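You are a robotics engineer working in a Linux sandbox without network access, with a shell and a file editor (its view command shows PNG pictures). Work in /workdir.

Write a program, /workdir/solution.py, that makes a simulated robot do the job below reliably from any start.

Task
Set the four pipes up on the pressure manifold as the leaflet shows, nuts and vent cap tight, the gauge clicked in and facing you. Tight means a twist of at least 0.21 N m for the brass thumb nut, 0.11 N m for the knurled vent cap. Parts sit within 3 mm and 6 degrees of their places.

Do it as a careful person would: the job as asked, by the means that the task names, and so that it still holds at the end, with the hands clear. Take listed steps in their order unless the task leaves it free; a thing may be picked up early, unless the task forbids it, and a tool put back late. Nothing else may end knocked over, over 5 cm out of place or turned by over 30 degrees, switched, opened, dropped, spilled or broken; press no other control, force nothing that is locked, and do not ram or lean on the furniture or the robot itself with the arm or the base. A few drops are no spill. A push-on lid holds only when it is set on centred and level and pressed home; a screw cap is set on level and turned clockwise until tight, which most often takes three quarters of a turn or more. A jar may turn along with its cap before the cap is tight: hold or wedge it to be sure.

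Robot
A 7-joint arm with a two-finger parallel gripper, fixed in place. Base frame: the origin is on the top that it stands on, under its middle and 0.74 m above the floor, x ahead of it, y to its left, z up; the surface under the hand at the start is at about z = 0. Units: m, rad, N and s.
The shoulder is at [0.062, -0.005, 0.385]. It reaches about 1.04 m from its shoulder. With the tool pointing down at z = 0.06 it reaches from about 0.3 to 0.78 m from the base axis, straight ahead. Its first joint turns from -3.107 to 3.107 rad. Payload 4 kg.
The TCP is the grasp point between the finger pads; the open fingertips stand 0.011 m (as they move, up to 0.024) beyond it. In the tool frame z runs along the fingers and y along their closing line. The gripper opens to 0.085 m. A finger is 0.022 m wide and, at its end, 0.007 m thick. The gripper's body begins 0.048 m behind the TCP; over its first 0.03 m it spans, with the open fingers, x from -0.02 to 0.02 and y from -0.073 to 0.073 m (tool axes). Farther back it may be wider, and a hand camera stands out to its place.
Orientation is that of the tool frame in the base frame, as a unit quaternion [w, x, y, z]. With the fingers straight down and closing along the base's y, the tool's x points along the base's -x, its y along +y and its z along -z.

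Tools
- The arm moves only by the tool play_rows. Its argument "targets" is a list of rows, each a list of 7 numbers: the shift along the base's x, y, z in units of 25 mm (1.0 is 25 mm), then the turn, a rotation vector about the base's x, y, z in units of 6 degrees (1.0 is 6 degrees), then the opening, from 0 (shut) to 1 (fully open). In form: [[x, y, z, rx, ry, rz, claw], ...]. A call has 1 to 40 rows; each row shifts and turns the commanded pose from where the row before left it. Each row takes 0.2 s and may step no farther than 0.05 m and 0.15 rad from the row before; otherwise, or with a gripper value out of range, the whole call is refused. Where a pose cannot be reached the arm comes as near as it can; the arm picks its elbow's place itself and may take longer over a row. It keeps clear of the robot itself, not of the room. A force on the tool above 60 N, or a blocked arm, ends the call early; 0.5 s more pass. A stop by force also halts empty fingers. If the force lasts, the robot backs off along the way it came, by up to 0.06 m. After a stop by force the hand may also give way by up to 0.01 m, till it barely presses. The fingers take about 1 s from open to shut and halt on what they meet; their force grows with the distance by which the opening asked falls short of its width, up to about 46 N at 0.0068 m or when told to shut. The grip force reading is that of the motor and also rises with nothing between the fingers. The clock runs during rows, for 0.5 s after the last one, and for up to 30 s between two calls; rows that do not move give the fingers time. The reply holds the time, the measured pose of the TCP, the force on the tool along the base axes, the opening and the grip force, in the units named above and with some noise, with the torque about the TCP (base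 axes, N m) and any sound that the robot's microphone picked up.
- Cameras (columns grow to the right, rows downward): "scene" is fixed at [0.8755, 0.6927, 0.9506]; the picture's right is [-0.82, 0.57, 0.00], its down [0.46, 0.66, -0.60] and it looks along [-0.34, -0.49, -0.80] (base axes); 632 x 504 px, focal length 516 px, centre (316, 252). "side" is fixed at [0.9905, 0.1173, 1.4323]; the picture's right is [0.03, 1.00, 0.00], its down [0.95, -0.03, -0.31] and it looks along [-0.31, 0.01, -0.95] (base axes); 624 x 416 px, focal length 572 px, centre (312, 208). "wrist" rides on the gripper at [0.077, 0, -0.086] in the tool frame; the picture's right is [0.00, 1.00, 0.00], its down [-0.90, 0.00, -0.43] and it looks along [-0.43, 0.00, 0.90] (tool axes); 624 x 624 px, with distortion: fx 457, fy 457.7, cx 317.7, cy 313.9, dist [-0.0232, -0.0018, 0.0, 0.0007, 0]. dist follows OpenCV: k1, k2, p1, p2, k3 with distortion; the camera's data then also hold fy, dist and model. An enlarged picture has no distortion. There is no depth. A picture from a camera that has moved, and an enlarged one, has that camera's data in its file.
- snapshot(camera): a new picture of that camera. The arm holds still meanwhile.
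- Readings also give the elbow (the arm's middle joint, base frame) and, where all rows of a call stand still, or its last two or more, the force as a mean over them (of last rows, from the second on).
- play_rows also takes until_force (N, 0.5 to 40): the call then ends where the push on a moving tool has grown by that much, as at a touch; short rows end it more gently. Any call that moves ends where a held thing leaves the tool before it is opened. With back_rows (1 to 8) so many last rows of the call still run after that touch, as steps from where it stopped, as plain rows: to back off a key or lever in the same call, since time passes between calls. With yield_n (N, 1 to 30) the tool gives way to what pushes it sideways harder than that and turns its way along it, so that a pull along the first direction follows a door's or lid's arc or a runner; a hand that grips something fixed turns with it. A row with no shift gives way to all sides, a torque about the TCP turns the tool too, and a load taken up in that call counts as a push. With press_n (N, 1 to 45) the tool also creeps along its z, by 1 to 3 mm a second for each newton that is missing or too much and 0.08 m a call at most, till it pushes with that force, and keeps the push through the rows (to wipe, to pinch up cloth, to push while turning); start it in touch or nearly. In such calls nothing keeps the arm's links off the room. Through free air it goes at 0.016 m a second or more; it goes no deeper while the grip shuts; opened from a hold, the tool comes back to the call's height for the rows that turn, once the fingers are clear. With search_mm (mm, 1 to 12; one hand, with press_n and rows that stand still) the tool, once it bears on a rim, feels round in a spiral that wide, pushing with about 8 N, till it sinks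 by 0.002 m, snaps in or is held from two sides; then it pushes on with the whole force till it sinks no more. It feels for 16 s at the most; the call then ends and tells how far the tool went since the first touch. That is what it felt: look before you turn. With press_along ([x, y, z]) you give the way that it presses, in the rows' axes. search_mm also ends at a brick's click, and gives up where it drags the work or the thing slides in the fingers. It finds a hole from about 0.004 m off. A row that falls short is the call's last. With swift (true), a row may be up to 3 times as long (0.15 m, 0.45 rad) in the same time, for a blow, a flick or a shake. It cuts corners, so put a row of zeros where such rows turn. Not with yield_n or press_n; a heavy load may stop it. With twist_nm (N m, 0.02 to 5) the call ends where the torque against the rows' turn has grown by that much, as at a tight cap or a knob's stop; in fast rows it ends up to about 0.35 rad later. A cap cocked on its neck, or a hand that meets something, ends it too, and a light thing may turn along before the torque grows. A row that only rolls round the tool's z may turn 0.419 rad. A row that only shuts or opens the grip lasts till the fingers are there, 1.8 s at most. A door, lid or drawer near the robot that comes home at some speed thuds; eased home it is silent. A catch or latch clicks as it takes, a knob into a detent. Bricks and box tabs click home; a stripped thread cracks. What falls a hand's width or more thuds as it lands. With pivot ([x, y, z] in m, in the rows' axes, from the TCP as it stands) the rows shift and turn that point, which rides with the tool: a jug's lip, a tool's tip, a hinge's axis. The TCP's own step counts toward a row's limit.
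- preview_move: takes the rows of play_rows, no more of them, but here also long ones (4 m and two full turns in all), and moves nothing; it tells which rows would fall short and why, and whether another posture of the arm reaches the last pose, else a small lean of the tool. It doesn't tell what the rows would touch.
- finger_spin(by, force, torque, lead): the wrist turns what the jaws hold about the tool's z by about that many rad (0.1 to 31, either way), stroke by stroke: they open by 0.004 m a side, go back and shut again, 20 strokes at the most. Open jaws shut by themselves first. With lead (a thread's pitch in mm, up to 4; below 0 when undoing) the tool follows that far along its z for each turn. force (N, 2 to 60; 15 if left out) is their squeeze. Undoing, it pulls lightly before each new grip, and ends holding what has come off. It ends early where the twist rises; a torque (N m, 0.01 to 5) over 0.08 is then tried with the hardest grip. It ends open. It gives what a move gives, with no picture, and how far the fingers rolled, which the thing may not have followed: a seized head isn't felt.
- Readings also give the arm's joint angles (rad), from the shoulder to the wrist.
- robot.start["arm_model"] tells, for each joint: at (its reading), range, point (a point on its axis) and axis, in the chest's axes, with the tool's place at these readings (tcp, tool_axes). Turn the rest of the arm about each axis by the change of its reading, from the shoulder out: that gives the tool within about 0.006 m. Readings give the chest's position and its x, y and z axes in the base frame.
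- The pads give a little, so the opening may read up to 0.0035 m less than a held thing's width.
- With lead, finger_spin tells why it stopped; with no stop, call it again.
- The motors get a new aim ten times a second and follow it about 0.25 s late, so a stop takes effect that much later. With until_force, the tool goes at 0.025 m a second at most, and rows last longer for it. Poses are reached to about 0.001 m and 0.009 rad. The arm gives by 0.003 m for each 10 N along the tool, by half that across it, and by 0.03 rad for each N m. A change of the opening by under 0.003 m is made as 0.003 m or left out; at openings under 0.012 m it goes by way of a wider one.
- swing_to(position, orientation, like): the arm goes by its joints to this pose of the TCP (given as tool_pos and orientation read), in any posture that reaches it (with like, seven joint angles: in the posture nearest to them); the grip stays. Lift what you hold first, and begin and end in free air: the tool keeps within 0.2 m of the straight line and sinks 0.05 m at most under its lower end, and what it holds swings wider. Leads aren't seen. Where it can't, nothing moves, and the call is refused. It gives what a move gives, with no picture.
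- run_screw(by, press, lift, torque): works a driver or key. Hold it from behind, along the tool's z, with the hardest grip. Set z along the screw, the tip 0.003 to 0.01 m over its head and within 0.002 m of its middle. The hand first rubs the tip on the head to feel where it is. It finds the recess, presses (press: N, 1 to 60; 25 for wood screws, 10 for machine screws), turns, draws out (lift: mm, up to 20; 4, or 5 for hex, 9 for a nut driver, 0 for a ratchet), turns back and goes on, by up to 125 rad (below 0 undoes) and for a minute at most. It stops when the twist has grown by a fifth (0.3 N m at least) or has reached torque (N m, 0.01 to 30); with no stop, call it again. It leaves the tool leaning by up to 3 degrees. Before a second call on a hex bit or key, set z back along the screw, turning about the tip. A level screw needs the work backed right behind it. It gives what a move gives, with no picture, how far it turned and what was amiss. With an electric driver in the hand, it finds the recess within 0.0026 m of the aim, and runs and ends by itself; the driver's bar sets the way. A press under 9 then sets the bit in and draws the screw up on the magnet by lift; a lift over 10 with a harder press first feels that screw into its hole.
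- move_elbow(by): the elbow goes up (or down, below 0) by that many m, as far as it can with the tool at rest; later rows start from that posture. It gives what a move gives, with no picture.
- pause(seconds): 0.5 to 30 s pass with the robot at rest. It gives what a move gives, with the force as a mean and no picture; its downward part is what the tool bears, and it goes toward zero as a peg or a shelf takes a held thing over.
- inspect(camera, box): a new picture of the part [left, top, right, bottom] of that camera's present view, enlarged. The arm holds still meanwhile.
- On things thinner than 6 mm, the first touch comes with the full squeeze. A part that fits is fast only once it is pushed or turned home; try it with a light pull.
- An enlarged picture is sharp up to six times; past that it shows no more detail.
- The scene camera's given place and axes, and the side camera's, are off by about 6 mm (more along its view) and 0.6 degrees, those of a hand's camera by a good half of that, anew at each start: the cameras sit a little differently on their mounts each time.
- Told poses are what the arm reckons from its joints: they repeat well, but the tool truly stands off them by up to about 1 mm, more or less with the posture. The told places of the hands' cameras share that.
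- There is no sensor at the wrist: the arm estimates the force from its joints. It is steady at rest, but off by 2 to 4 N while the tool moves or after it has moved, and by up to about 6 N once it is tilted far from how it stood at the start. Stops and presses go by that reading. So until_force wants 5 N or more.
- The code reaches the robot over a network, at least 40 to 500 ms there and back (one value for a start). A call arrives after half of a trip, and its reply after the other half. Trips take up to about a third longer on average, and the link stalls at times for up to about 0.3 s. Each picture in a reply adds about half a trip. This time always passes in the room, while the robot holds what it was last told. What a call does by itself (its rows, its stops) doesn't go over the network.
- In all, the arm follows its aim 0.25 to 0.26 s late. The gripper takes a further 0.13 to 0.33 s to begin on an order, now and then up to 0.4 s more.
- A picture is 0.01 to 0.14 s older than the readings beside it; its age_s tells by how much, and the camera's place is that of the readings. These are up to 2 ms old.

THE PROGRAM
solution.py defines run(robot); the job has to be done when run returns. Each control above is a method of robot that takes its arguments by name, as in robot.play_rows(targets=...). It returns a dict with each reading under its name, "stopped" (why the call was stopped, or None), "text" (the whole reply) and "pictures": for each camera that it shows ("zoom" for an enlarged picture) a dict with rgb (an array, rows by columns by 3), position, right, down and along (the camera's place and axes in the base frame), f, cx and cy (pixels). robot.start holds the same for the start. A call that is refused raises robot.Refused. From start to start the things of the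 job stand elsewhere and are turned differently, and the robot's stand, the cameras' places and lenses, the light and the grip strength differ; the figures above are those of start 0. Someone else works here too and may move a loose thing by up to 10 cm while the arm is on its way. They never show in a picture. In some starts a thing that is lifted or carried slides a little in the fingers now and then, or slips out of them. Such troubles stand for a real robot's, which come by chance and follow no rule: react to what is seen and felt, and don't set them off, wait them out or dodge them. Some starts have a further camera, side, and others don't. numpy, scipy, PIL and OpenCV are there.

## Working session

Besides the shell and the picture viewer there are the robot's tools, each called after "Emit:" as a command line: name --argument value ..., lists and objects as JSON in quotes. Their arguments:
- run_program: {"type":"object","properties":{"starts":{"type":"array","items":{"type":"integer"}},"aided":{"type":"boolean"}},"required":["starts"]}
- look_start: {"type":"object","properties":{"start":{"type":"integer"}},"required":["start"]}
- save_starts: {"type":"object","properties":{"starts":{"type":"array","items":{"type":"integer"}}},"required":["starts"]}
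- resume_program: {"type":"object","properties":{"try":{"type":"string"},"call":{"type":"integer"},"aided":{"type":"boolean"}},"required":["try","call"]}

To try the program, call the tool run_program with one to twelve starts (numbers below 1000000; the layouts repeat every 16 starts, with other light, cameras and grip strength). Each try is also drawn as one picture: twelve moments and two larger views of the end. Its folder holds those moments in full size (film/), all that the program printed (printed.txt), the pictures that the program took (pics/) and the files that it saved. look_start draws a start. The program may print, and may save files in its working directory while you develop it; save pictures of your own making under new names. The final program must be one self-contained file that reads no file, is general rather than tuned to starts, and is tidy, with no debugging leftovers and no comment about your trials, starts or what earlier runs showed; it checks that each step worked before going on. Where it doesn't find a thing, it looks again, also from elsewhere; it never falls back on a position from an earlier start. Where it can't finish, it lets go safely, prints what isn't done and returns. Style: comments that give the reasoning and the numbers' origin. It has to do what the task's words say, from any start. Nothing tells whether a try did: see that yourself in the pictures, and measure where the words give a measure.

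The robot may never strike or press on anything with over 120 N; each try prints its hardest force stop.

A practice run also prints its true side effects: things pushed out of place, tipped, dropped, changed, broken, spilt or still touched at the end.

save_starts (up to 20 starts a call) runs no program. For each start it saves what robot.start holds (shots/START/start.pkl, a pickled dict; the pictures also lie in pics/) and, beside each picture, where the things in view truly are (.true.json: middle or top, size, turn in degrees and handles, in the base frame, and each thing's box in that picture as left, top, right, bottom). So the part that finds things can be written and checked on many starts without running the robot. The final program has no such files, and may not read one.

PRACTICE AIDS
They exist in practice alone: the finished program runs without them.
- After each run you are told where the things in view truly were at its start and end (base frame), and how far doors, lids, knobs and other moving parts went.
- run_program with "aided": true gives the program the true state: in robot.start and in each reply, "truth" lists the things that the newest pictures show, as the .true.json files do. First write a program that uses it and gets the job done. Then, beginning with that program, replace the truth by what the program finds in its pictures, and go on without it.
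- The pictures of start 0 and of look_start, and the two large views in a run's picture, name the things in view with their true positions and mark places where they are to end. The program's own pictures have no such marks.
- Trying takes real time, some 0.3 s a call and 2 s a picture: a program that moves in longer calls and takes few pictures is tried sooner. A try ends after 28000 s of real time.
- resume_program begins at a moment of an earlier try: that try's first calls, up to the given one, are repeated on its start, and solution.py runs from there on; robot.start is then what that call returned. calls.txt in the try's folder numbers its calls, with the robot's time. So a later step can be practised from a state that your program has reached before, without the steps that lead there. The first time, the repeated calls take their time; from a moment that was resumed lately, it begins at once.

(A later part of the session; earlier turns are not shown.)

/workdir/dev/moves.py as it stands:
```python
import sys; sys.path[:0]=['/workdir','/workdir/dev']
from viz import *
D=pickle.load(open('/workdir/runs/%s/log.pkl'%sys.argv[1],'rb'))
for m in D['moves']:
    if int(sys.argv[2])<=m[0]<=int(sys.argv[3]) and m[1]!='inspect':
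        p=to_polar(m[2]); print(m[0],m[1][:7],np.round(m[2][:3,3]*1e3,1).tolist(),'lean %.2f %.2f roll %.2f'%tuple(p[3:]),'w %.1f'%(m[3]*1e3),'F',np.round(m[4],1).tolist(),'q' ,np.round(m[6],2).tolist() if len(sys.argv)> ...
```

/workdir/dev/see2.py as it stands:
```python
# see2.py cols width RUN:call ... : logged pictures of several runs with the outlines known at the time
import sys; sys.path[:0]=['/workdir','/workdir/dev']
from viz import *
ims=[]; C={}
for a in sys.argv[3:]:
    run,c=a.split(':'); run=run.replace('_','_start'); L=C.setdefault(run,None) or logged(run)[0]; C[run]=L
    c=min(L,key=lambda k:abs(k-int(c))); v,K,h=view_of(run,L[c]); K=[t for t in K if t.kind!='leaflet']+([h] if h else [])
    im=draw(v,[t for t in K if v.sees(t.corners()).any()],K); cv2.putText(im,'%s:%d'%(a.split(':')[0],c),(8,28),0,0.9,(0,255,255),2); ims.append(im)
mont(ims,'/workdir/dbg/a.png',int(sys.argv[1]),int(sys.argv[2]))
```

View /workdir/dbg/a.png

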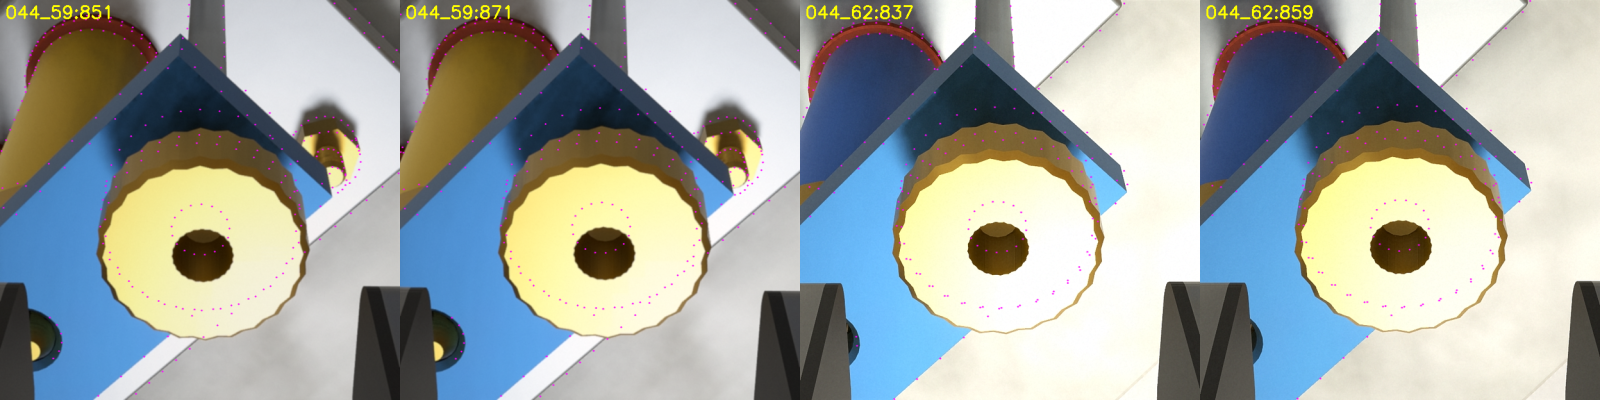

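```bash
cd /workdir && for s in 50 51 52 54 55 58 64; do echo "=== $s"; awk '/== vent cap/{f=1} f' runs/044_start$s/dev.txt | cut -c1-190; done
```

```text
=== 50
[1116 1977s] == vent cap (real 3601 cpu 121 rss 332)
[1124 1988s] examined gauge [321.3, 581.8, 16.1] tilt 84.2 
[1124 1988s]   plan gauge lean 30 gap 7.0 > lean 60 station [207.0, 357.0, 12.0] tilt 0
[1135 2011s]   in hand gauge w 48.0 moved [-0.1, -0.2, 0.6] [0.0, 0.6, -0.0] sup 0.73
[1139 2019s]   in hand gauge w 48.0 moved [0.7, -0.2, -0.2] [-0.0, 0.2, 0.1] sup 0.71
[1155 2039s] examined gauge [209.1, 356.5, 47.3] tilt 0.3 
[1155 2039s]   plan gauge lean 0 gap 7.0 > lean 0 goal
[1166 2055s]   in hand gauge w 48.0 moved [-0.5, 0.6, -0.4] [-0.3, 0.0, 0.0] sup 0.67
[1170 2063s]   in hand gauge w 48.0 moved [-0.6, -0.4, -0.0] [-0.0, -0.0, 0.1] sup 0.74
[1171 2063s]   track manifold [-0.5, 0.8] -0.07 sup 0.53
[1185 2087s] >> gauge: the gauge doesn't click in; trying again.
[1185 2087s] RECOVER held None w 62.4 tool [627.0, 122.0, 130.0]
[1193 2100s]   track manifold [0.6, 0.2] -0.17 sup 0.48
[1193 2100s] reviewed; undone ['gauge']
[1201 2109s]   track manifold [-0.4, 0.0] -0.02 sup 0.45
[1201 2109s] examined gauge [621.2, 118.6, 61.8] tilt 0.1 
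[1201 2109s]   plan gauge lean 0 gap 7.0 > lean 0 goal
[1210 2126s]   in hand gauge w 48.0 moved [0.0, 0.1, 0.1] [0.1, 0.2, 0.2] sup 0.70
[1214 2130s]   in hand gauge w 48.0 moved [0.1, -0.2, -0.3] [-0.1, 0.2, 0.1] sup 0.75
[1215 2130s]   track manifold [-0.3, -0.2] 0.07 sup 0.51
[1226 2149s]   SOUND [('heard', 'snap')]
[1230 2154s]   confirm gauge aside 0.3 over 0.5 turned 1.3 sup 0.60 
[1230 2154s] == gauge (real 3898 cpu 134 rss 332)
[1236 2162s]   track manifold [0.5, -0.0] -0.11 sup 0.45
[1236 2162s] reviewed; undone []
[1236 2162s] TRUE aside/over/tilt gas 1.0/1.5/0 gas 1.4/1.5/0 gas 0.8/1.5/0 gas 0.2/1.5/0 blu 0.0/1.0/0 gre 0.5/1.0/0 bla 1.0/1.0/0 yel 0.1/1.0/0 sto 0.0/0.5/0 sto 1.4/0.5/0 sto 1.0/0.5/0 st
[1236 2162s] >> DONE
=== 51
[1159 1926s] == vent cap (real 3974 cpu 122 rss 337)
[1167 1935s] examined gauge [453.2, 291.0, 12.8] tilt 83.1 
[1167 1935s]   plan gauge lean 39 gap 7.0 > lean 45 station [218.0, 282.0, 12.0] tilt 0
[1178 1958s]   in hand gauge w 47.9 moved [-0.2, -0.3, 0.7] [0.1, 0.2, -0.1] sup 0.76
[1179 1967s]   UNWOUND [0.57, 0.3, -0.1, 1.7, 0.09, 0.35, -0.65]
[1183 1976s]   in hand gauge w 47.6 moved [-1.1, 0.2, -0.1] [0.1, -2.9, -0.0] sup 0.55
[1187 1980s]   STOP row 6: force F [1.0, 4.8, 1.5]
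[1188 1992s]   STOP row 3: it sank and bears again, or is held from two sides F [-0.1, 3.7, 1.5]
[1199 2004s]   track yoke tray [-5.2, 3.9] -1.08 sup 0.63
[1199 2004s] examined gauge [215.0, 286.1, 46.7] tilt 2.2 
[1199 2004s]   plan gauge lean 2 gap 7.0 > lean 0 goal
[1208 2016s]   in hand gauge w 47.6 moved [0.3, -0.9, -0.1] [-0.3, -0.3, -0.0] sup 0.60
[1212 2025s]   in hand gauge w 47.6 moved [1.3, 0.8, -1.0] [0.0, -1.8, -0.0] sup 0.52
[1213 2025s]   track manifold [-0.0, 0.9] -0.07 sup 0.57
[1219 2032s]   STOP row 6: force F [1.1, 1.5, 1.7]
[1220 2039s]   STOP row 3: it sank and bears again, or is held from two sides F [2.7, 3.3, 1.9]
[1220 2039s] >> gauge: the gauge met something on its way down; trying again.
[1220 2039s] RECOVER held gauge w 47.6 tool [623.0, 67.0, 90.0]
[1225 2044s]   in hand gauge w 47.6 moved [0.7, -0.1, -0.7] [0.0, 2.6, -0.0] sup 0.55
[1226 2044s]   track manifold [-0.1, 0.0] -0.03 sup 0.60
[1228 2048s]   STOP row 6: force F [1.0, 2.2, 1.0]
[1229 2059s]   STOP row 3: it sank and bears again, or is held from two sides F [1.6, 1.5, 2.3]
[1230 2062s]   STOP row 12: force F [0.6, 1.9, 2.2]
[1237 2074s] >> gauge: the gauge doesn't click in; trying again.
[1237 2074s] RECOVER held None w 61.9 tool [637.0, 65.0, 121.0]
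[1244 2085s]   track manifold [0.3, -0.2] 0.01 sup 0.50
[1244 2085s] reviewed; undone ['gauge']
[1252 2093s]   track manifold [-0.1, -0.3] 0.05 sup 0.54
[1260 2102s]   track manifold [0.0, 0.1] 0.03 sup 0.50
[1260 2102s] examined gauge [653.2, 87.1, 26.2] tilt 113.4 
[1260 2102s]   plan gauge lean 18 gap 7.0 > lean 15 station [622.0, 161.0, 10.0] tilt 90
[1271 2125s]   in hand gauge w 47.9 moved [-0.5, -0.3, 1.1] [0.0, -0.1, -0.0] sup 0.64
[1276 2133s]   in hand gauge w 47.9 moved [-0.2, 0.4, 0.7] [0.0, 0.6, 0.0] sup 0.63
[1294 2152s] examined gauge [605.7, 192.3, 10.1] tilt 90.0 
[1294 2152s]   plan gauge lean 45 gap 7.0 > lean 45 station [213.0, 288.0, 12.0] tilt 0
[1304 2171s]   in hand gauge w 47.9 moved [0.3, -0.9, 0.8] [-0.1, 0.3, 0.1] sup 0.80
[1309 2181s]   in hand gauge w 47.9 moved [0.3, 0.5, -0.6] [0.1, 0.1, -0.1] sup 0.78
[1311 2181s]   track yoke tray [2.1, -0.8] 0.07 sup 0.74
[1328 2202s] examined gauge [214.9, 286.5, 46.7] tilt 0.2 
[1328 2202s]   plan gauge lean 0 gap 7.0 > lean 0 goal
[1341 2219s]   in hand gauge w 47.9 moved [-0.2, 0.1, -0.2] [0.1, -0.2, 0.1] sup 0.68
[1345 2227s]   in hand gauge w 47.6 moved [2.5, -0.9, -4.7] [-0.0, -2.4, -0.1] sup 0.53
[1346 2227s]   track manifold [-0.3, 0.5] -0.03 sup 0.60
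[1352 2234s]   STOP row 5: force F [1.5, 2.1, 0.0]
[1354 2256s]   SOUND [('heard', 'snap')]
[1358 2260s]   confirm gauge aside 0.3 over 0.0 turned 0.3 sup 0.68 
[1358 2260s] == gauge (real 4524 cpu 146 rss 337)
[1365 2268s]   track manifold [0.3, -0.4] 0.02 sup 0.53
[1365 2268s] reviewed; undone []
[1365 2268s] TRUE aside/over/tilt gas 0.8/1.5/0 gas 0.6/1.5/0 gas 0.8/1.5/0 gas 0.9/1.5/0 blu 0.8/1.0/0 gre 1.3/1.0/0 bla 0.8/1.0/0 yel 1.1/1.0/0 sto 0.8/0.5/0 sto 1.3/0.5/0 sto 0.8/0.5/0 st
[1365 2268s] >> DONE
=== 52
[1189 2073s] == vent cap (real 4136 cpu 122 rss 338)
[1197 2082s] examined gauge [420.5, 635.2, 14.0] tilt 87.4 
[1197 2082s]   plan gauge lean 26 gap 7.0 > lean 30 station [554.0, -147.0, 18.0] tilt 90
[1209 2104s]   in hand gauge w 48.1 moved [-0.6, 0.1, 0.9] [0.0, -0.2, -0.0] sup 0.72
[1215 2118s]   in hand gauge w 48.1 moved [-0.2, 0.6, -0.4] [-0.1, -0.1, 0.1] sup 0.74
[1228 2134s] examined gauge [571.6, -116.9, 18.1] tilt 90.0 
[1228 2134s]   plan gauge lean 45 gap 7.0 > lean 45 station [400.0, 542.0, 12.0] tilt 0
[1238 2154s]   in hand gauge w 48.1 moved [0.8, 0.1, 3.6] [0.0, 3.4, -0.0] sup 0.74
[1243 2167s]   in hand gauge w 48.1 moved [-0.5, 0.0, -0.6] [0.1, -0.1, -0.1] sup 0.78
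[1248 2172s]   STOP row 7: force F [0.2, 2.0, 2.6]
[1249 2187s]   STOP row 3: it sank and bears again, or is held from two sides F [2.8, 1.9, -0.9]
[1249 2187s] >> gauge: the gauge met something on its way down; trying again.
[1249 2187s] RECOVER held gauge w 48.1 tool [403.0, 530.0, 73.0]
[1255 2202s]   in hand gauge w 48.1 moved [0.0, -0.0, 0.0] [-0.0, -0.0, -0.0] sup 0.23
[1257 2202s]   track yoke tray [6.0, -12.7] 1.03 sup 0.89
[1264 2214s] >> gauge: the gauge needs a new grip; trying again.
[1264 2214s] RECOVER held None w 62.8 tool [394.0, 533.0, 109.0]
[1272 2226s]   track manifold [-0.1, 0.3] -0.13 sup 0.53
[1272 2226s] reviewed; undone ['gauge']
[1289 2245s] examined gauge [421.9, 524.1, 34.4] tilt 118.6 
[1289 2245s]   plan gauge lean 15 gap 7.0 > lean 15 station [554.0, -143.0, 18.0] tilt 90
[1298 2265s]   in hand gauge w 47.7 moved [-0.7, -0.5, 1.2] [0.2, 0.0, -0.2] sup 0.79
[1303 2277s]   in hand gauge w 47.7 moved [0.0, 0.6, 0.0] [0.0, -0.0, -0.0] sup 0.68
[1317 2294s] examined gauge [573.0, -112.1, 18.1] tilt 90.0 
[1317 2294s]   plan gauge lean 45 gap 7.0 > lean 45 station [406.0, 526.0, 12.0] tilt 0
[1327 2315s]   in hand gauge w 48.1 moved [0.2, 0.3, 0.7] [0.1, 0.1, -0.1] sup 0.90
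[1332 2328s]   in hand gauge w 48.1 moved [-0.6, -0.0, 0.4] [0.0, 0.0, -0.1] sup 0.96
[1348 2347s] examined gauge [406.8, 524.9, 46.5] tilt 0.2 
[1348 2347s]   plan gauge lean 0 gap 7.0 > lean 0 goal
[1361 2366s]   in hand gauge w 48.1 moved [-0.2, 0.2, -0.3] [0.9, 0.1, 0.1] sup 0.70
[1366 2375s]   in hand gauge w 48.1 moved [0.4, -1.2, -0.2] [0.4, -0.1, 0.0] sup 0.71
[1367 2375s]   track manifold [0.0, 0.0] -0.04 sup 0.57
[1372 2384s]   STOP row 10: force F [0.5, -2.7, 2.5]
[1373 2387s]   STOP row 12: force F [0.2, -2.5, 3.3]
[1375 2391s]   SOUND [('heard', 'snap')]
[1379 2396s]   confirm gauge aside 0.3 over 0.0 turned 0.2 sup 0.67 
[1379 2396s] == gauge (real 4461 cpu 141 rss 338)
[1385 2402s]   track manifold [0.1, 0.1] 0.07 sup 0.52
[1385 2402s] reviewed; undone []
[1385 2402s] TRUE aside/over/tilt gas 0.6/1.5/0 gas 1.2/1.5/0 gas 1.2/1.5/0 gas 1.0/1.5/0 blu 0.6/1.0/0 gre 0.2/1.0/0 bla 0.8/1.0/0 yel 0.4/1.0/180 sto 1.7/0.5/0 sto 0.8/0.5/0 sto 0.8/0.5/0 
[1385 2402s] >> DONE
=== 54
[1049 2124s] == vent cap (real 3933 cpu 113 rss 337)
[1058 2139s] examined gauge [182.1, 374.9, 16.7] tilt 98.2 
[1058 2139s]   plan gauge lean 39 gap 7.0 > lean 60 station [147.0, 221.0, 12.0] tilt 0
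[1072 2171s]   in hand gauge w 48.1 moved [-0.4, -1.3, -0.3] [0.2, 0.2, -0.2] sup 0.71
[1075 2173s] >> gauge: the arm doesn't reach; trying again.
[1075 2173s] RECOVER held gauge w 48.1 tool [165.0, 381.0, 57.0]
[1082 2194s]   in hand gauge w 48.1 moved [0.3, 0.9, 0.0] [0.0, -0.1, -0.0] sup 0.72
[1088 2204s] >> gauge: the gauge needs a new grip; trying again.
[1088 2204s] RECOVER held None w 62.8 tool [634.0, -248.0, 72.0]
[1096 2219s]   track manifold [-0.1, 0.5] -0.11 sup 0.51
[1096 2219s] reviewed; undone ['gauge']
[1105 2233s] examined gauge [640.6, -236.1, 18.1] tilt 89.9 
[1105 2233s]   plan gauge lean 45 gap 7.0 > lean 45 station [147.0, 221.0, 12.0] tilt 0
[1119 2263s]   in hand gauge w 48.1 moved [-0.3, -0.2, 0.4] [-0.2, 0.4, 0.1] sup 0.85
[1124 2277s]   in hand gauge w 48.1 moved [-0.4, -0.1, -0.2] [-0.1, 0.1, 0.1] sup 0.75
[1140 2300s] examined gauge [148.8, 221.9, 47.3] tilt 3.0 
[1140 2300s]   plan gauge lean 12 gap 7.0 > lean 15 goal
[1154 2325s]   in hand gauge w 47.1 moved [-0.4, 0.4, -0.3] [0.2, -0.0, -0.1] sup 0.60
[1158 2335s]   in hand gauge w 47.1 moved [0.2, -0.8, -1.2] [-0.1, -2.9, 0.0] sup 0.48
[1159 2335s]   track manifold [-1.0, -0.3] 0.07 sup 0.50
[1165 2346s]   STOP row 5: force F [-1.5, 1.1, 0.4]
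[1166 2352s]   STOP row 3: it sank and bears again, or is held from two sides F [-0.7, 2.9, -0.2]
[1167 2355s]   SOUND [('heard', 'snap')]
[1171 2360s]   confirm gauge aside 0.1 over 0.3 turned 0.6 sup 0.62 
[1171 2360s] == gauge (real 4184 cpu 128 rss 337)
[1178 2371s]   track manifold [1.1, 0.4] -0.14 sup 0.51
[1178 2371s] reviewed; undone []
[1178 2371s] TRUE aside/over/tilt gas 0.4/1.5/0 gas 0.6/1.5/0 gas 0.5/1.5/0 gas 0.6/1.5/0 blu 0.7/1.0/0 gre 0.7/1.0/0 bla 0.5/1.0/0 yel 0.8/1.0/0 sto 1.4/0.5/0 sto 0.7/0.5/0 sto 1.2/0.5/0 st
[1178 2371s] >> DONE
=== 55
[1198 1982s] == vent cap (real 3828 cpu 134 rss 337)
[1208 1994s] examined gauge [595.3, 188.9, 10.2] tilt 90.2 
[1208 1994s]   plan gauge lean 0 gap 7.0 > lean 0 station [464.0, -268.0, 18.0] tilt 90
[1222 2019s]   in hand gauge w 48.0 moved [0.5, 0.0, -0.2] [-0.1, 0.3, -0.1] sup 0.81
[1226 2027s]   in hand gauge w 48.0 moved [-0.4, -0.3, 0.1] [0.0, 0.1, -0.1] sup 0.84
[1240 2042s] examined gauge [500.0, -267.9, 18.4] tilt 90.0 
[1240 2042s]   plan gauge lean 30 gap 7.0 > lean 60 station [422.0, 393.0, 12.0] tilt 0
[1252 2066s]   in hand gauge w 48.0 moved [0.4, 0.1, 0.0] [-0.0, 0.1, 0.1] sup 0.87
[1257 2077s]   in hand gauge w 48.0 moved [-0.7, -0.5, 0.4] [-0.1, -0.1, -0.1] sup 0.90
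[1259 2077s]   track yoke tray [-0.7, -1.1] -0.12 sup 0.81
[1263 2082s]   STOP row 5: force F [-0.4, -0.2, -0.8]
[1264 2087s]   STOP row 3: it sank and bears again, or is held from two sides F [0.2, 0.1, 1.6]
[1276 2102s]   track yoke tray [1.4, 1.0] 0.18 sup 0.89
[1276 2102s] examined gauge [423.9, 392.7, 48.3] tilt 8.8 
[1276 2102s]   plan gauge lean 9 gap 7.0 > lean 0 goal
[1289 2121s]   in hand gauge w 47.2 moved [0.5, -0.2, -1.7] [-0.1, -1.7, 0.0] sup 0.52
[1293 2128s]   in hand gauge w 47.2 moved [-0.6, 0.2, -0.2] [-0.0, -1.9, -0.0] sup 0.50
[1294 2128s]   track manifold [0.4, -0.7] -0.02 sup 0.62
[1298 2133s]   STOP row 4: force F [1.3, 0.0, 1.3]
[1299 2142s]   STOP row 3: it sank and bears again, or is held from two sides F [-0.8, 1.5, 0.5]
[1300 2145s]   STOP row 11: force F [-0.4, 2.2, 1.6]
[1307 2156s] >> gauge: the gauge doesn't click in; trying again.
[1307 2156s] RECOVER held None w 62.0 tool [544.0, -60.0, 126.0]
[1315 2167s]   track manifold [-0.2, 1.0] -0.04 sup 0.55
[1315 2167s] reviewed; undone ['gauge']
[1324 2176s]   track manifold [-0.2, -0.3] 0.07 sup 0.55
[1333 2186s] examined gauge [589.7, -36.2, 11.2] tilt 90.5 
[1333 2186s]   plan gauge None
[1333 2186s] >> gauge: there is no room to grip the gauge; trying again.
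[1333 2186s] RECOVER held None w 85.3 tool [623.0, 20.0, 139.0]
[1341 2202s]   track manifold [0.2, 0.4] -0.03 sup 0.54
[1341 2202s] reviewed; undone ['gauge']
[1349 2210s] examined gauge [589.6, -36.5, 11.1] tilt 89.8 
[1349 2210s]   plan gauge None
[1349 2210s] >> gauge: there is no room to grip the gauge; trying again.
[1349 2210s] RECOVER held None w 85.3 tool [605.0, -9.0, 151.0]
[1357 2226s]   track manifold [-0.1, -0.4] -0.04 sup 0.54
[1357 2226s] reviewed; undone ['gauge']
[1366 2235s] examined gauge [589.7, -36.3, 11.1] tilt 89.8 
[1366 2235s]   plan gauge None
[1366 2235s] >> gauge: there is no room to grip the gauge; trying again.
[1366 2235s] RECOVER held None w 85.3 tool [605.0, -9.0, 151.0]
[1373 2250s]   track manifold [0.1, 0.2] 0.01 sup 0.55
[1373 2250s] reviewed; undone ['gauge']
[1382 2260s] examined gauge [589.7, -36.4, 11.1] tilt 89.8 
[1382 2260s]   plan gauge None
[1382 2260s] >> gauge: there is no room to grip the gauge; trying again.
[1382 2260s] RECOVER held None w 85.3 tool [606.0, -8.0, 150.0]
[1390 2274s]   track manifold [0.0, -0.0] -0.01 sup 0.54
[1390 2274s] reviewed; undone ['gauge']
[1398 2282s] examined gauge [589.6, -36.5, 11.1] tilt 89.9 
[1398 2282s]   plan gauge None
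[1398 2282s] >> gauge: there is no room to grip the gauge; trying again.
[1398 2282s] RECOVER held None w 85.3 tool [606.0, -9.0, 151.0]
[1406 2296s]   track manifold [-0.3, 0.0] 0.01 sup 0.54
[1406 2296s] reviewed; undone ['gauge']
[1415 2306s] examined gauge [589.7, -36.3, 11.1] tilt 89.9 
[1415 2306s]   plan gauge lean 44 gap 2.5 > lean 52 station [423.0, 392.0, 12.0] tilt 0
[1428 2333s]   in hand gauge w 47.6 moved [-0.3, -0.7, 0.4] [-0.1, 0.1, -0.0] sup 0.62
[1433 2344s]   in hand gauge w 47.6 moved [0.9, 0.9, 0.3] [0.0, 0.2, -0.1] sup 0.60
[1449 2361s] examined gauge [423.2, 391.5, 48.3] tilt 0.4 
[1449 2361s]   plan gauge lean 0 gap 7.0 > lean 0 goal
[1460 2377s]   in hand gauge w 48.0 moved [0.0, 0.2, 0.1] [0.6, -0.2, -0.0] sup 0.73
[1464 2384s]   in hand gauge w 48.0 moved [0.2, -0.4, -0.3] [0.1, 0.2, -0.1] sup 0.71
[1465 2384s]   track manifold [0.5, -0.7] 0.02 sup 0.64
[1471 2393s]   STOP row 10: force F [0.7, 2.4, 3.4]
[1472 2396s]   STOP row 12: force F [1.1, 1.5, 2.1]
[1474 2401s]   STOP row 16: force F [0.5, 2.9, 1.1]
[1474 2401s]   SOUND [('heard', 'snap')]
[1478 2404s]   confirm gauge aside 0.2 over 0.5 turned 0.9 sup 0.61 
[1478 2404s] == gauge (real 4348 cpu 185 rss 337)
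[1485 2412s]   track manifold [0.3, 0.1] 0.05 sup 0.54
[1485 2412s] reviewed; undone []
[1485 2412s] TRUE aside/over/tilt gas 0.1/1.5/0 gas 0.0/1.5/0 gas 0.0/1.5/0 gas 0.1/1.5/0 blu 0.1/1.0/0 gre 0.0/1.0/0 bla 0.0/1.0/0 yel 0.1/1.0/0 sto 1.3/0.5/0 sto 1.0/0.5/0 sto 1.0/0.5/0 st
[1485 2412s] >> DONE
=== 58
[1152 2150s] == vent cap (real 4206 cpu 118 rss 339)
[1160 2162s] examined gauge [540.4, 509.7, 13.8] tilt 84.6 
[1160 2162s]   plan gauge lean 16 gap 7.0 > lean 15 station [468.0, -264.0, 18.0] tilt 90
[1171 2183s]   in hand gauge w 48.0 moved [0.1, 0.7, 0.0] [-0.1, -0.1, 0.0] sup 0.77
[1177 2199s]   in hand gauge w 47.6 moved [0.1, -0.1, 0.1] [-0.0, 1.1, -0.1] sup 0.55
[1191 2218s] examined gauge [504.4, -265.4, 18.1] tilt 90.0 
[1191 2218s]   plan gauge lean 30 gap 7.0 > lean 60 station [413.0, 389.0, 12.0] tilt 0
[1203 2242s]   in hand gauge w 48.0 moved [0.2, 0.4, 0.3] [-0.1, 0.1, 0.0] sup 0.80
[1208 2256s]   in hand gauge w 48.0 moved [-1.0, -0.3, -0.5] [0.1, -0.2, 0.1] sup 0.80
[1210 2256s]   track yoke tray [1.0, -0.5] 0.74 sup 0.81
[1228 2283s]   track yoke tray [-0.8, 0.7] -0.49 sup 0.65
[1228 2283s] examined gauge [414.8, 388.7, 48.0] tilt 8.5 
[1228 2283s]   plan gauge lean 8 gap 7.0 > lean 0 goal
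[1238 2301s]   in hand gauge w 47.2 moved [0.2, 0.6, -1.2] [-0.0, -1.7, 0.0] sup 0.59
[1243 2310s]   in hand gauge w 47.2 moved [0.7, 0.1, 5.0] [-0.1, -0.0, -0.0] sup 0.51
[1244 2310s]   track manifold [0.3, 0.5] -0.18 sup 0.65
[1247 2316s]   STOP row 4: force F [-0.4, -2.0, 1.7]
[1248 2323s]   STOP row 3: it sank and bears again, or is held from two sides F [-1.7, -1.1, 1.1]
[1249 2326s]   STOP row 11: force F [-1.8, -1.0, 1.2]
[1256 2339s] >> gauge: the gauge doesn't click in; trying again.
[1256 2339s] RECOVER held None w 62.0 tool [554.0, -30.0, 134.0]
[1264 2352s]   track manifold [0.1, -0.0] 0.01 sup 0.56
[1264 2352s] reviewed; undone ['gauge']
[1272 2361s]   track manifold [0.0, 0.1] 0.1 sup 0.52
[1282 2378s] examined gauge [625.3, 30.6, 10.1] tilt 89.9 
[1282 2378s]   plan gauge lean 30 gap 7.0 > lean 60 station [413.0, 389.0, 12.0] tilt 0
[1293 2400s]   in hand gauge w 48.0 moved [-0.4, 0.6, 0.6] [0.0, 0.3, 0.0] sup 0.80
[1298 2411s]   in hand gauge w 48.0 moved [-0.2, -0.1, -0.1] [0.0, 0.1, -0.0] sup 0.73
[1313 2431s]   track yoke tray [-0.5, 0.6] -0.14 sup 0.75
[1313 2431s] examined gauge [413.1, 387.2, 47.7] tilt 0.1 
[1313 2431s]   plan gauge lean 0 gap 7.0 > lean 0 goal
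[1323 2447s]   in hand gauge w 48.0 moved [-0.3, 0.1, 0.5] [-0.0, 0.0, 0.1] sup 0.70
[1327 2454s]   in hand gauge w 48.0 moved [-0.5, 0.7, -0.4] [-0.1, -0.0, 0.0] sup 0.73
[1328 2454s]   track manifold [-0.2, 0.1] -0.1 sup 0.66
[1334 2465s]   STOP row 10: force F [-1.7, -0.3, -0.1]
[1335 2468s]   STOP row 12: force F [-1.8, -0.3, 0.3]
[1337 2473s]   SOUND [('heard', 'snap')]
[1341 2478s]   confirm gauge aside 0.1 over 0.3 turned 1.0 sup 0.62 
[1341 2478s] == gauge (real 4619 cpu 136 rss 339)
[1347 2486s]   track manifold [0.4, -0.1] 0.03 sup 0.54
[1347 2486s] reviewed; undone []
[1347 2486s] TRUE aside/over/tilt gas 0.8/1.5/0 gas 0.6/1.5/0 gas 0.7/1.5/0 gas 0.5/1.5/0 blu 0.4/1.0/0 gre 0.8/1.0/0 bla 0.7/1.0/0 yel 0.7/1.0/0 sto 0.4/0.5/0 sto 0.7/0.5/0 sto 0.7/0.5/0 st
[1347 2486s] >> DONE
=== 64
[1284 2167s] == vent cap (real 4074 cpu 157 rss 453)
[1292 2176s] examined gauge [396.0, 603.1, 18.3] tilt 90.2 
[1292 2176s]   plan gauge lean 15 gap 7.0 > lean 15 station [554.0, -99.0, 18.0] tilt 90
[1301 2194s]   in hand gauge w 48.1 moved [0.6, 0.6, -0.1] [-0.0, 0.3, 0.1] sup 0.59
[1306 2207s]   in hand gauge w 48.1 moved [0.3, -0.3, -0.1] [-0.0, -0.2, 0.1] sup 0.63
[1319 2222s] examined gauge [571.6, -68.9, 18.2] tilt 90.3 
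[1319 2222s]   plan gauge lean 45 gap 7.0 > lean 45 station [424.0, 587.0, 12.0] tilt 0
[1328 2242s]   in hand gauge w 48.1 moved [-0.1, 0.4, -0.1] [0.1, 0.2, -0.0] sup 0.93
[1333 2255s]   in hand gauge w 48.1 moved [0.6, 0.4, 0.5] [-0.0, -0.0, 0.1] sup 0.94
[1339 2261s]   STOP row 6: force F [-1.5, 0.2, 0.3]
[1340 2266s]   STOP row 3: it sank and bears again, or is held from two sides F [-1.1, -1.5, 0.4]
[1352 2280s]   track yoke tray [0.6, -0.5] 0.17 sup 0.68
[1352 2280s] examined gauge [426.8, 584.7, 48.0] tilt 8.2 
[1352 2280s]   plan gauge lean 8 gap 7.0 > lean 0 goal
[1362 2296s]   in hand gauge w 47.2 moved [0.3, 0.9, -0.7] [-0.1, -0.1, 0.1] sup 0.64
[1366 2304s]   in hand gauge w 47.2 moved [-0.7, -0.3, -0.8] [0.0, -2.8, -0.0] sup 0.56
[1367 2304s]   track manifold [0.3, 0.6] -0.02 sup 0.40
[1373 2313s]   STOP row 5: force F [0.9, -0.3, 0.3]
[1374 2321s]   STOP row 3: it sank and bears again, or is held from two sides F [0.8, 1.9, 1.2]
[1375 2324s]   STOP row 11: force F [0.4, 0.8, 1.3]
[1382 2336s] >> gauge: the gauge doesn't click in; trying again.
[1382 2336s] RECOVER held None w 61.9 tool [551.0, 141.0, 128.0]
[1389 2346s]   track manifold [-0.2, -0.1] -0.04 sup 0.49
[1389 2346s] reviewed; undone ['gauge']
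[1397 2354s]   track manifold [0.0, 0.0] 0.0 sup 0.50
[1406 2366s]   track manifold [-0.0, 0.6] 0.07 sup 0.53
[1406 2366s] examined gauge [599.6, 159.7, 10.1] tilt 90.2 
[1406 2366s]   plan gauge lean 30 gap 7.0 > lean 61 station [424.0, 586.0, 12.0] tilt 0
[1419 2391s]   in hand gauge w 47.5 moved [-0.1, 0.7, 0.2] [0.2, 0.1, 0.3] sup 0.68
[1424 2403s]   in hand gauge w 47.5 moved [0.3, 0.4, 0.1] [-0.0, 0.1, 0.0] sup 0.70
[1440 2422s] examined gauge [425.6, 585.1, 48.1] tilt 3.8 
[1440 2422s]   plan gauge lean 4 gap 7.0 > lean 0 goal
[1450 2438s]   in hand gauge w 47.5 moved [0.5, 0.5, -1.3] [0.1, -1.8, 0.0] sup 0.56
[1455 2447s]   in hand gauge w 47.5 moved [-1.2, 0.1, -0.4] [0.1, -1.4, -0.1] sup 0.55
[1456 2447s]   track manifold [-0.0, -0.1] 0.03 sup 0.41
[1460 2453s]   STOP row 5: force F [-0.3, -0.1, 0.4]
[1461 2458s]   STOP row 3: it sank and bears again, or is held from two sides F [1.1, -0.3, 1.1]
[1462 2461s]   STOP row 12: force F [-0.3, -0.7, 3.3]
[1464 2466s]   SOUND [('heard', 'snap')]
[1468 2470s]   confirm gauge aside 0.8 over 1.1 turned 0.8 sup 0.65 
[1468 2470s] == gauge (real 4494 cpu 176 rss 453)
[1474 2477s]   track manifold [0.1, -0.3] -0.07 sup 0.46
[1474 2477s] reviewed; undone []
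[1474 2477s] TRUE aside/over/tilt gas 1.0/1.5/0 gas 0.3/1.5/0 gas 1.1/1.5/0 gas 0.5/1.5/0 blu 1.0/1.0/0 gre 0.3/1.0/0 bla 0.3/1.0/0 yel 0.4/1.0/180 sto 1.0/0.5/0 sto 1.1/0.5/0 sto 0.3/0.5/0 
[1474 2477s] >> DONE
```

```bash
cd /workdir && python dev/see2.py 4 420 044_64:1351 044_64:1360 044_64:1362 044_64:1366 044_58:1227 044_58:1236 044_58:1238 044_58:1243 044_58:1312 044_58:1321 044_58:1323 044_58:1327; python dev/moves.py 044_start50 1172 1186; echo;  python dev/moves.py 044_start50 1216 1229; echo; python dev/moves.py 044_start64 1333 1345;  python dev/moves.py 044_start64 1356 1382
```

```text
1172 play_ro [623.0, 121.7, 109.9] lean 0.01 0.00 roll 0.58 w 48.0 F [0.8, 0.6, -2.1] q  n 1
1173 play_ro [622.7, 121.2, 109.6] lean 0.01 0.00 roll 0.58 w 48.0 F [0.9, 1.0, -1.9] q  n 3
1174 play_ro [623.0, 119.9, 109.4] lean 0.02 0.01 roll 0.58 w 48.0 F [0.7, 1.0, -1.8] q  n 3
1175 play_ro [621.8, 121.1, 109.3] lean 0.02 0.00 roll 0.58 w 48.0 F [0.9, 1.4, -0.9] q  n 3
1176 play_ro [622.4, 120.2, 109.3] lean 0.01 0.01 roll 0.58 w 48.0 F [-1.2, 1.5, -2.2] q  n 3
1177 play_ro [623.2, 120.6, 93.2] lean 0.01 0.01 roll 0.57 w 48.0 F [-1.6, 0.2, 4.2] q  7 n 10
1178 play_ro [623.4, 120.6, 93.0] lean 0.01 0.01 roll 0.58 w 48.0 F [-7.5, -1.1, 18.2] q  18 n 8
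1179 play_ro [623.2, 120.6, 93.3] lean 0.01 0.01 roll 0.58 w 48.0 F [-0.2, 0.6, -0.5] q  n 1
1180 play_ro [625.2, 121.8, 91.9] lean 0.01 0.01 roll 0.58 w 48.0 F [-7.1, -0.2, 23.7] q  30 n 16
1181 play_ro [625.2, 121.8, 93.2] lean 0.01 0.01 roll 0.58 w 48.0 F [-3.2, 0.8, 4.6] q  n 1
1182 play_ro [625.9, 122.7, 89.8] lean 0.01 0.01 roll 0.57 w 48.0 F [-12.0, -0.1, 27.3] q  40 n 8
1183 play_ro [625.6, 122.4, 91.3] lean 0.01 0.01 roll 0.57 w 48.0 F [-2.3, 0.1, 2.1] q  n 1
1184 play_ro [625.5, 122.4, 91.3] lean 0.01 0.01 roll 0.57 w 62.4 F [-0.2, 0.3, -1.2] q  n 1
1185 play_ro [626.6, 121.9, 130.4] lean 0.01 0.00 roll 0.57 w 62.4 F [2.1, 1.7, -1.1] q  n 6
1186 play_ro [627.2, 122.4, 170.8] lean 0.01 0.00 roll 0.57 w 62.4 F [1.5, -0.2, -1.7] q  40 n 6

1216 play_ro [621.9, 119.5, 104.3] lean 0.00 -0.00 roll 0.58 w 48.0 F [-1.1, 1.2, -0.6] q  n 1
1217 play_ro [620.9, 119.4, 104.5] lean -0.01 -0.00 roll 0.58 w 48.0 F [-2.4, 0.8, -1.1] q  n 2
1218 play_ro [621.4, 120.1, 104.4] lean 0.00 -0.00 roll 0.58 w 48.0 F [-0.3, 0.3, -2.0] q  n 3
1219 play_ro [621.5, 119.9, 105.0] lean 0.00 -0.00 roll 0.58 w 48.0 F [0.2, 0.3, -2.2] q  n 2
1220 play_ro [621.6, 119.1, 104.6] lean -0.01 0.01 roll 0.59 w 48.0 F [0.5, -0.4, -1.7] q  n 2
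1221 play_ro [622.5, 119.9, 88.5] lean -0.01 0.00 roll 0.58 w 48.0 F [-2.3, 0.6, 3.4] q  7 n 10
1222 play_ro [622.6, 119.9, 88.3] lean -0.01 0.01 roll 0.58 w 48.0 F [-7.9, 0.3, 17.2] q  18 n 8
1223 play_ro [622.4, 119.6, 88.6] lean -0.01 0.01 roll 0.58 w 48.0 F [-0.8, 2.2, -1.4] q  n 1
1224 play_ro [623.7, 120.3, 87.1] lean -0.00 0.01 roll 0.58 w 47.6 F [-8.9, 0.9, 24.0] q  30 n 16
1225 play_ro [623.8, 120.2, 88.2] lean -0.01 0.01 roll 0.58 w 47.6 F [-2.2, 0.9, 3.3] q  n 1
1226 play_ro [623.1, 120.4, 84.9] lean -0.00 0.01 roll 0.58 w 47.6 F [-12.8, -2.2, 29.5] q  40 n 8
1227 play_ro [623.1, 120.5, 84.8] lean -0.01 0.01 roll 0.58 w 47.6 F [-1.7, 0.3, 2.4] q  n 1
1228 play_ro [622.5, 120.1, 84.8] lean -0.00 0.00 roll 0.58 w 62.4 F [1.5, 0.3, -1.2] q  n 1
1229 play_ro [623.7, 120.3, 124.4] lean -0.00 0.01 roll 0.58 w 62.4 F [0.3, 0.7, -1.3] q  n 6

1336 play_ro [430.9, 575.4, 86.7] lean 0.70 -0.33 roll 1.13 w 48.1 F [-0.7, -0.5, -0.4] q  n 1
1337 play_ro [430.3, 574.6, 84.1] lean 0.71 -0.34 roll 1.13 w 48.1 F [-0.5, -0.3, -1.0] q  n 3
1338 play_ro [430.1, 574.6, 84.6] lean 0.71 -0.33 roll 1.14 w 48.1 F [-1.1, -0.1, -1.0] q  n 3
1339 play_ro [430.4, 575.0, 81.8] lean 0.71 -0.33 roll 1.14 w 48.1 F [-1.5, 0.2, 0.3] q  7 n 10
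1340 play_ro [432.3, 572.0, 67.7] lean 0.71 -0.33 roll 1.14 w 48.1 F [-1.1, -1.5, 0.4] q  10 4 [0, 0, -1] n 3
1341 play_ro [432.3, 572.0, 67.7] lean 0.71 -0.33 roll 1.14 w 62.8 F [-0.9, -1.2, -0.1] q  n 1
1342 play_ro [431.9, 572.1, 107.8] lean 0.71 -0.33 roll 1.14 w 62.8 F [1.4, 0.2, 0.1] q  n 6
1343 preview [431.9, 572.1, 107.8] lean 0.71 -0.33 roll 1.14 w 62.8 F [1.4, 0.2, 0.1] q  n 11
1344 play_ro [387.7, 589.0, 186.5] lean -0.05 -0.20 roll 1.13 w 85.1 F [-0.3, -1.0, 0.1] q  n 10
1345 move_el [387.9, 588.8, 186.7] lean -0.05 -0.20 roll 1.13 w 85.1 F [0.1, -0.6, 0.2] q  0.3 n 0
1357 play_ro [419.0, 581.2, 109.3] lean -0.06 -0.13 roll 1.12 w 62.5 F [1.0, -0.9, 0.5] q  n 1
1358 play_ro [419.1, 581.1, 109.0] lean -0.06 -0.13 roll 1.12 w 62.5 F [1.1, -0.8, 0.4] q  n 3
1359 play_ro [423.8, 582.9, 78.2] lean -0.06 -0.13 roll 1.12 w 62.5 F [0.5, 0.6, 1.1] q  12 n 10
1360 play_ro [423.7, 583.4, 78.7] lean -0.06 -0.13 roll 1.12 w 47.2 F [0.6, 0.2, 1.6] q  n 1
1361 play_ro [419.8, 580.7, 107.9] lean -0.06 -0.13 roll 1.12 w 47.2 F [0.7, 0.3, -0.6] q  n 5
1363 preview [419.8, 580.7, 107.9] lean -0.06 -0.13 roll 1.12 w 47.2 F [0.7, 0.3, -0.6] q  n 27
1364 play_ro [542.5, 133.0, 135.4] lean -0.00 0.01 roll -0.28 w 47.2 F [0.1, 1.4, -0.5] q  n 26
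1365 play_ro [539.9, 133.5, 117.7] lean 0.00 -0.00 roll -0.28 w 47.2 F [-0.1, 0.5, 0.0] q  12 n 1
1368 play_ro [539.7, 134.7, 107.5] lean -0.01 -0.05 roll -0.28 w 47.2 F [-0.2, 0.9, 0.3] q  n 1
1369 play_ro [541.2, 133.0, 108.2] lean -0.01 -0.05 roll -0.28 w 47.2 F [0.9, 0.5, -0.4] q  n 3
1370 play_ro [540.3, 134.4, 108.9] lean -0.01 -0.05 roll -0.28 w 47.2 F [0.9, 0.1, -1.5] q  n 3
1371 play_ro [540.3, 134.5, 108.4] lean -0.01 -0.05 roll -0.28 w 47.2 F [1.0, 0.1, -1.6] q  n 3
1372 play_ro [541.1, 134.2, 107.4] lean -0.01 -0.05 roll -0.28 w 47.2 F [0.6, 0.9, -1.1] q  n 3
1373 play_ro [541.4, 133.3, 105.3] lean -0.01 -0.05 roll -0.28 w 47.2 F [0.9, -0.3, 0.3] q  7 n 10
1374 play_ro [539.7, 141.7, 92.3] lean 0.01 -0.05 roll -0.29 w 47.2 F [0.8, 1.9, 1.2] q  10 4 [0, 0, -1] n 3
1375 play_ro [540.2, 141.7, 92.2] lean 0.01 -0.05 roll -0.29 w 47.2 F [0.4, 0.8, 1.3] q  18 n 12
1376 play_ro [540.2, 141.7, 92.2] lean 0.01 -0.05 roll -0.29 w 47.2 F [0.3, 0.5, 0.9] q  n 1
1377 play_ro [543.4, 141.7, 91.0] lean 0.01 -0.06 roll -0.29 w 47.2 F [-4.4, -1.9, 27.1] q  30 n 16
1378 play_ro [543.6, 141.6, 91.0] lean 0.01 -0.06 roll -0.29 w 47.2 F [-0.5, 0.5, 0.9] q  n 1
1379 play_ro [551.2, 141.2, 87.4] lean -0.00 -0.09 roll -0.29 w 47.2 F [2.5, -2.2, 25.3] q  40 n 9
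1380 play_ro [550.5, 140.9, 87.4] lean -0.01 -0.09 roll -0.29 w 47.2 F [-0.3, 0.8, 0.7] q  n 1
1381 play_ro [550.8, 141.1, 87.7] lean -0.01 -0.09 roll -0.29 w 61.9 F [-0.1, 0.4, 1.6] q  n 1
1382 play_ro [551.1, 140.8, 128.0] lean -0.01 -0.09 roll -0.29 w 61.9 F [0.8, -0.2, 0.4] q  n 6
```

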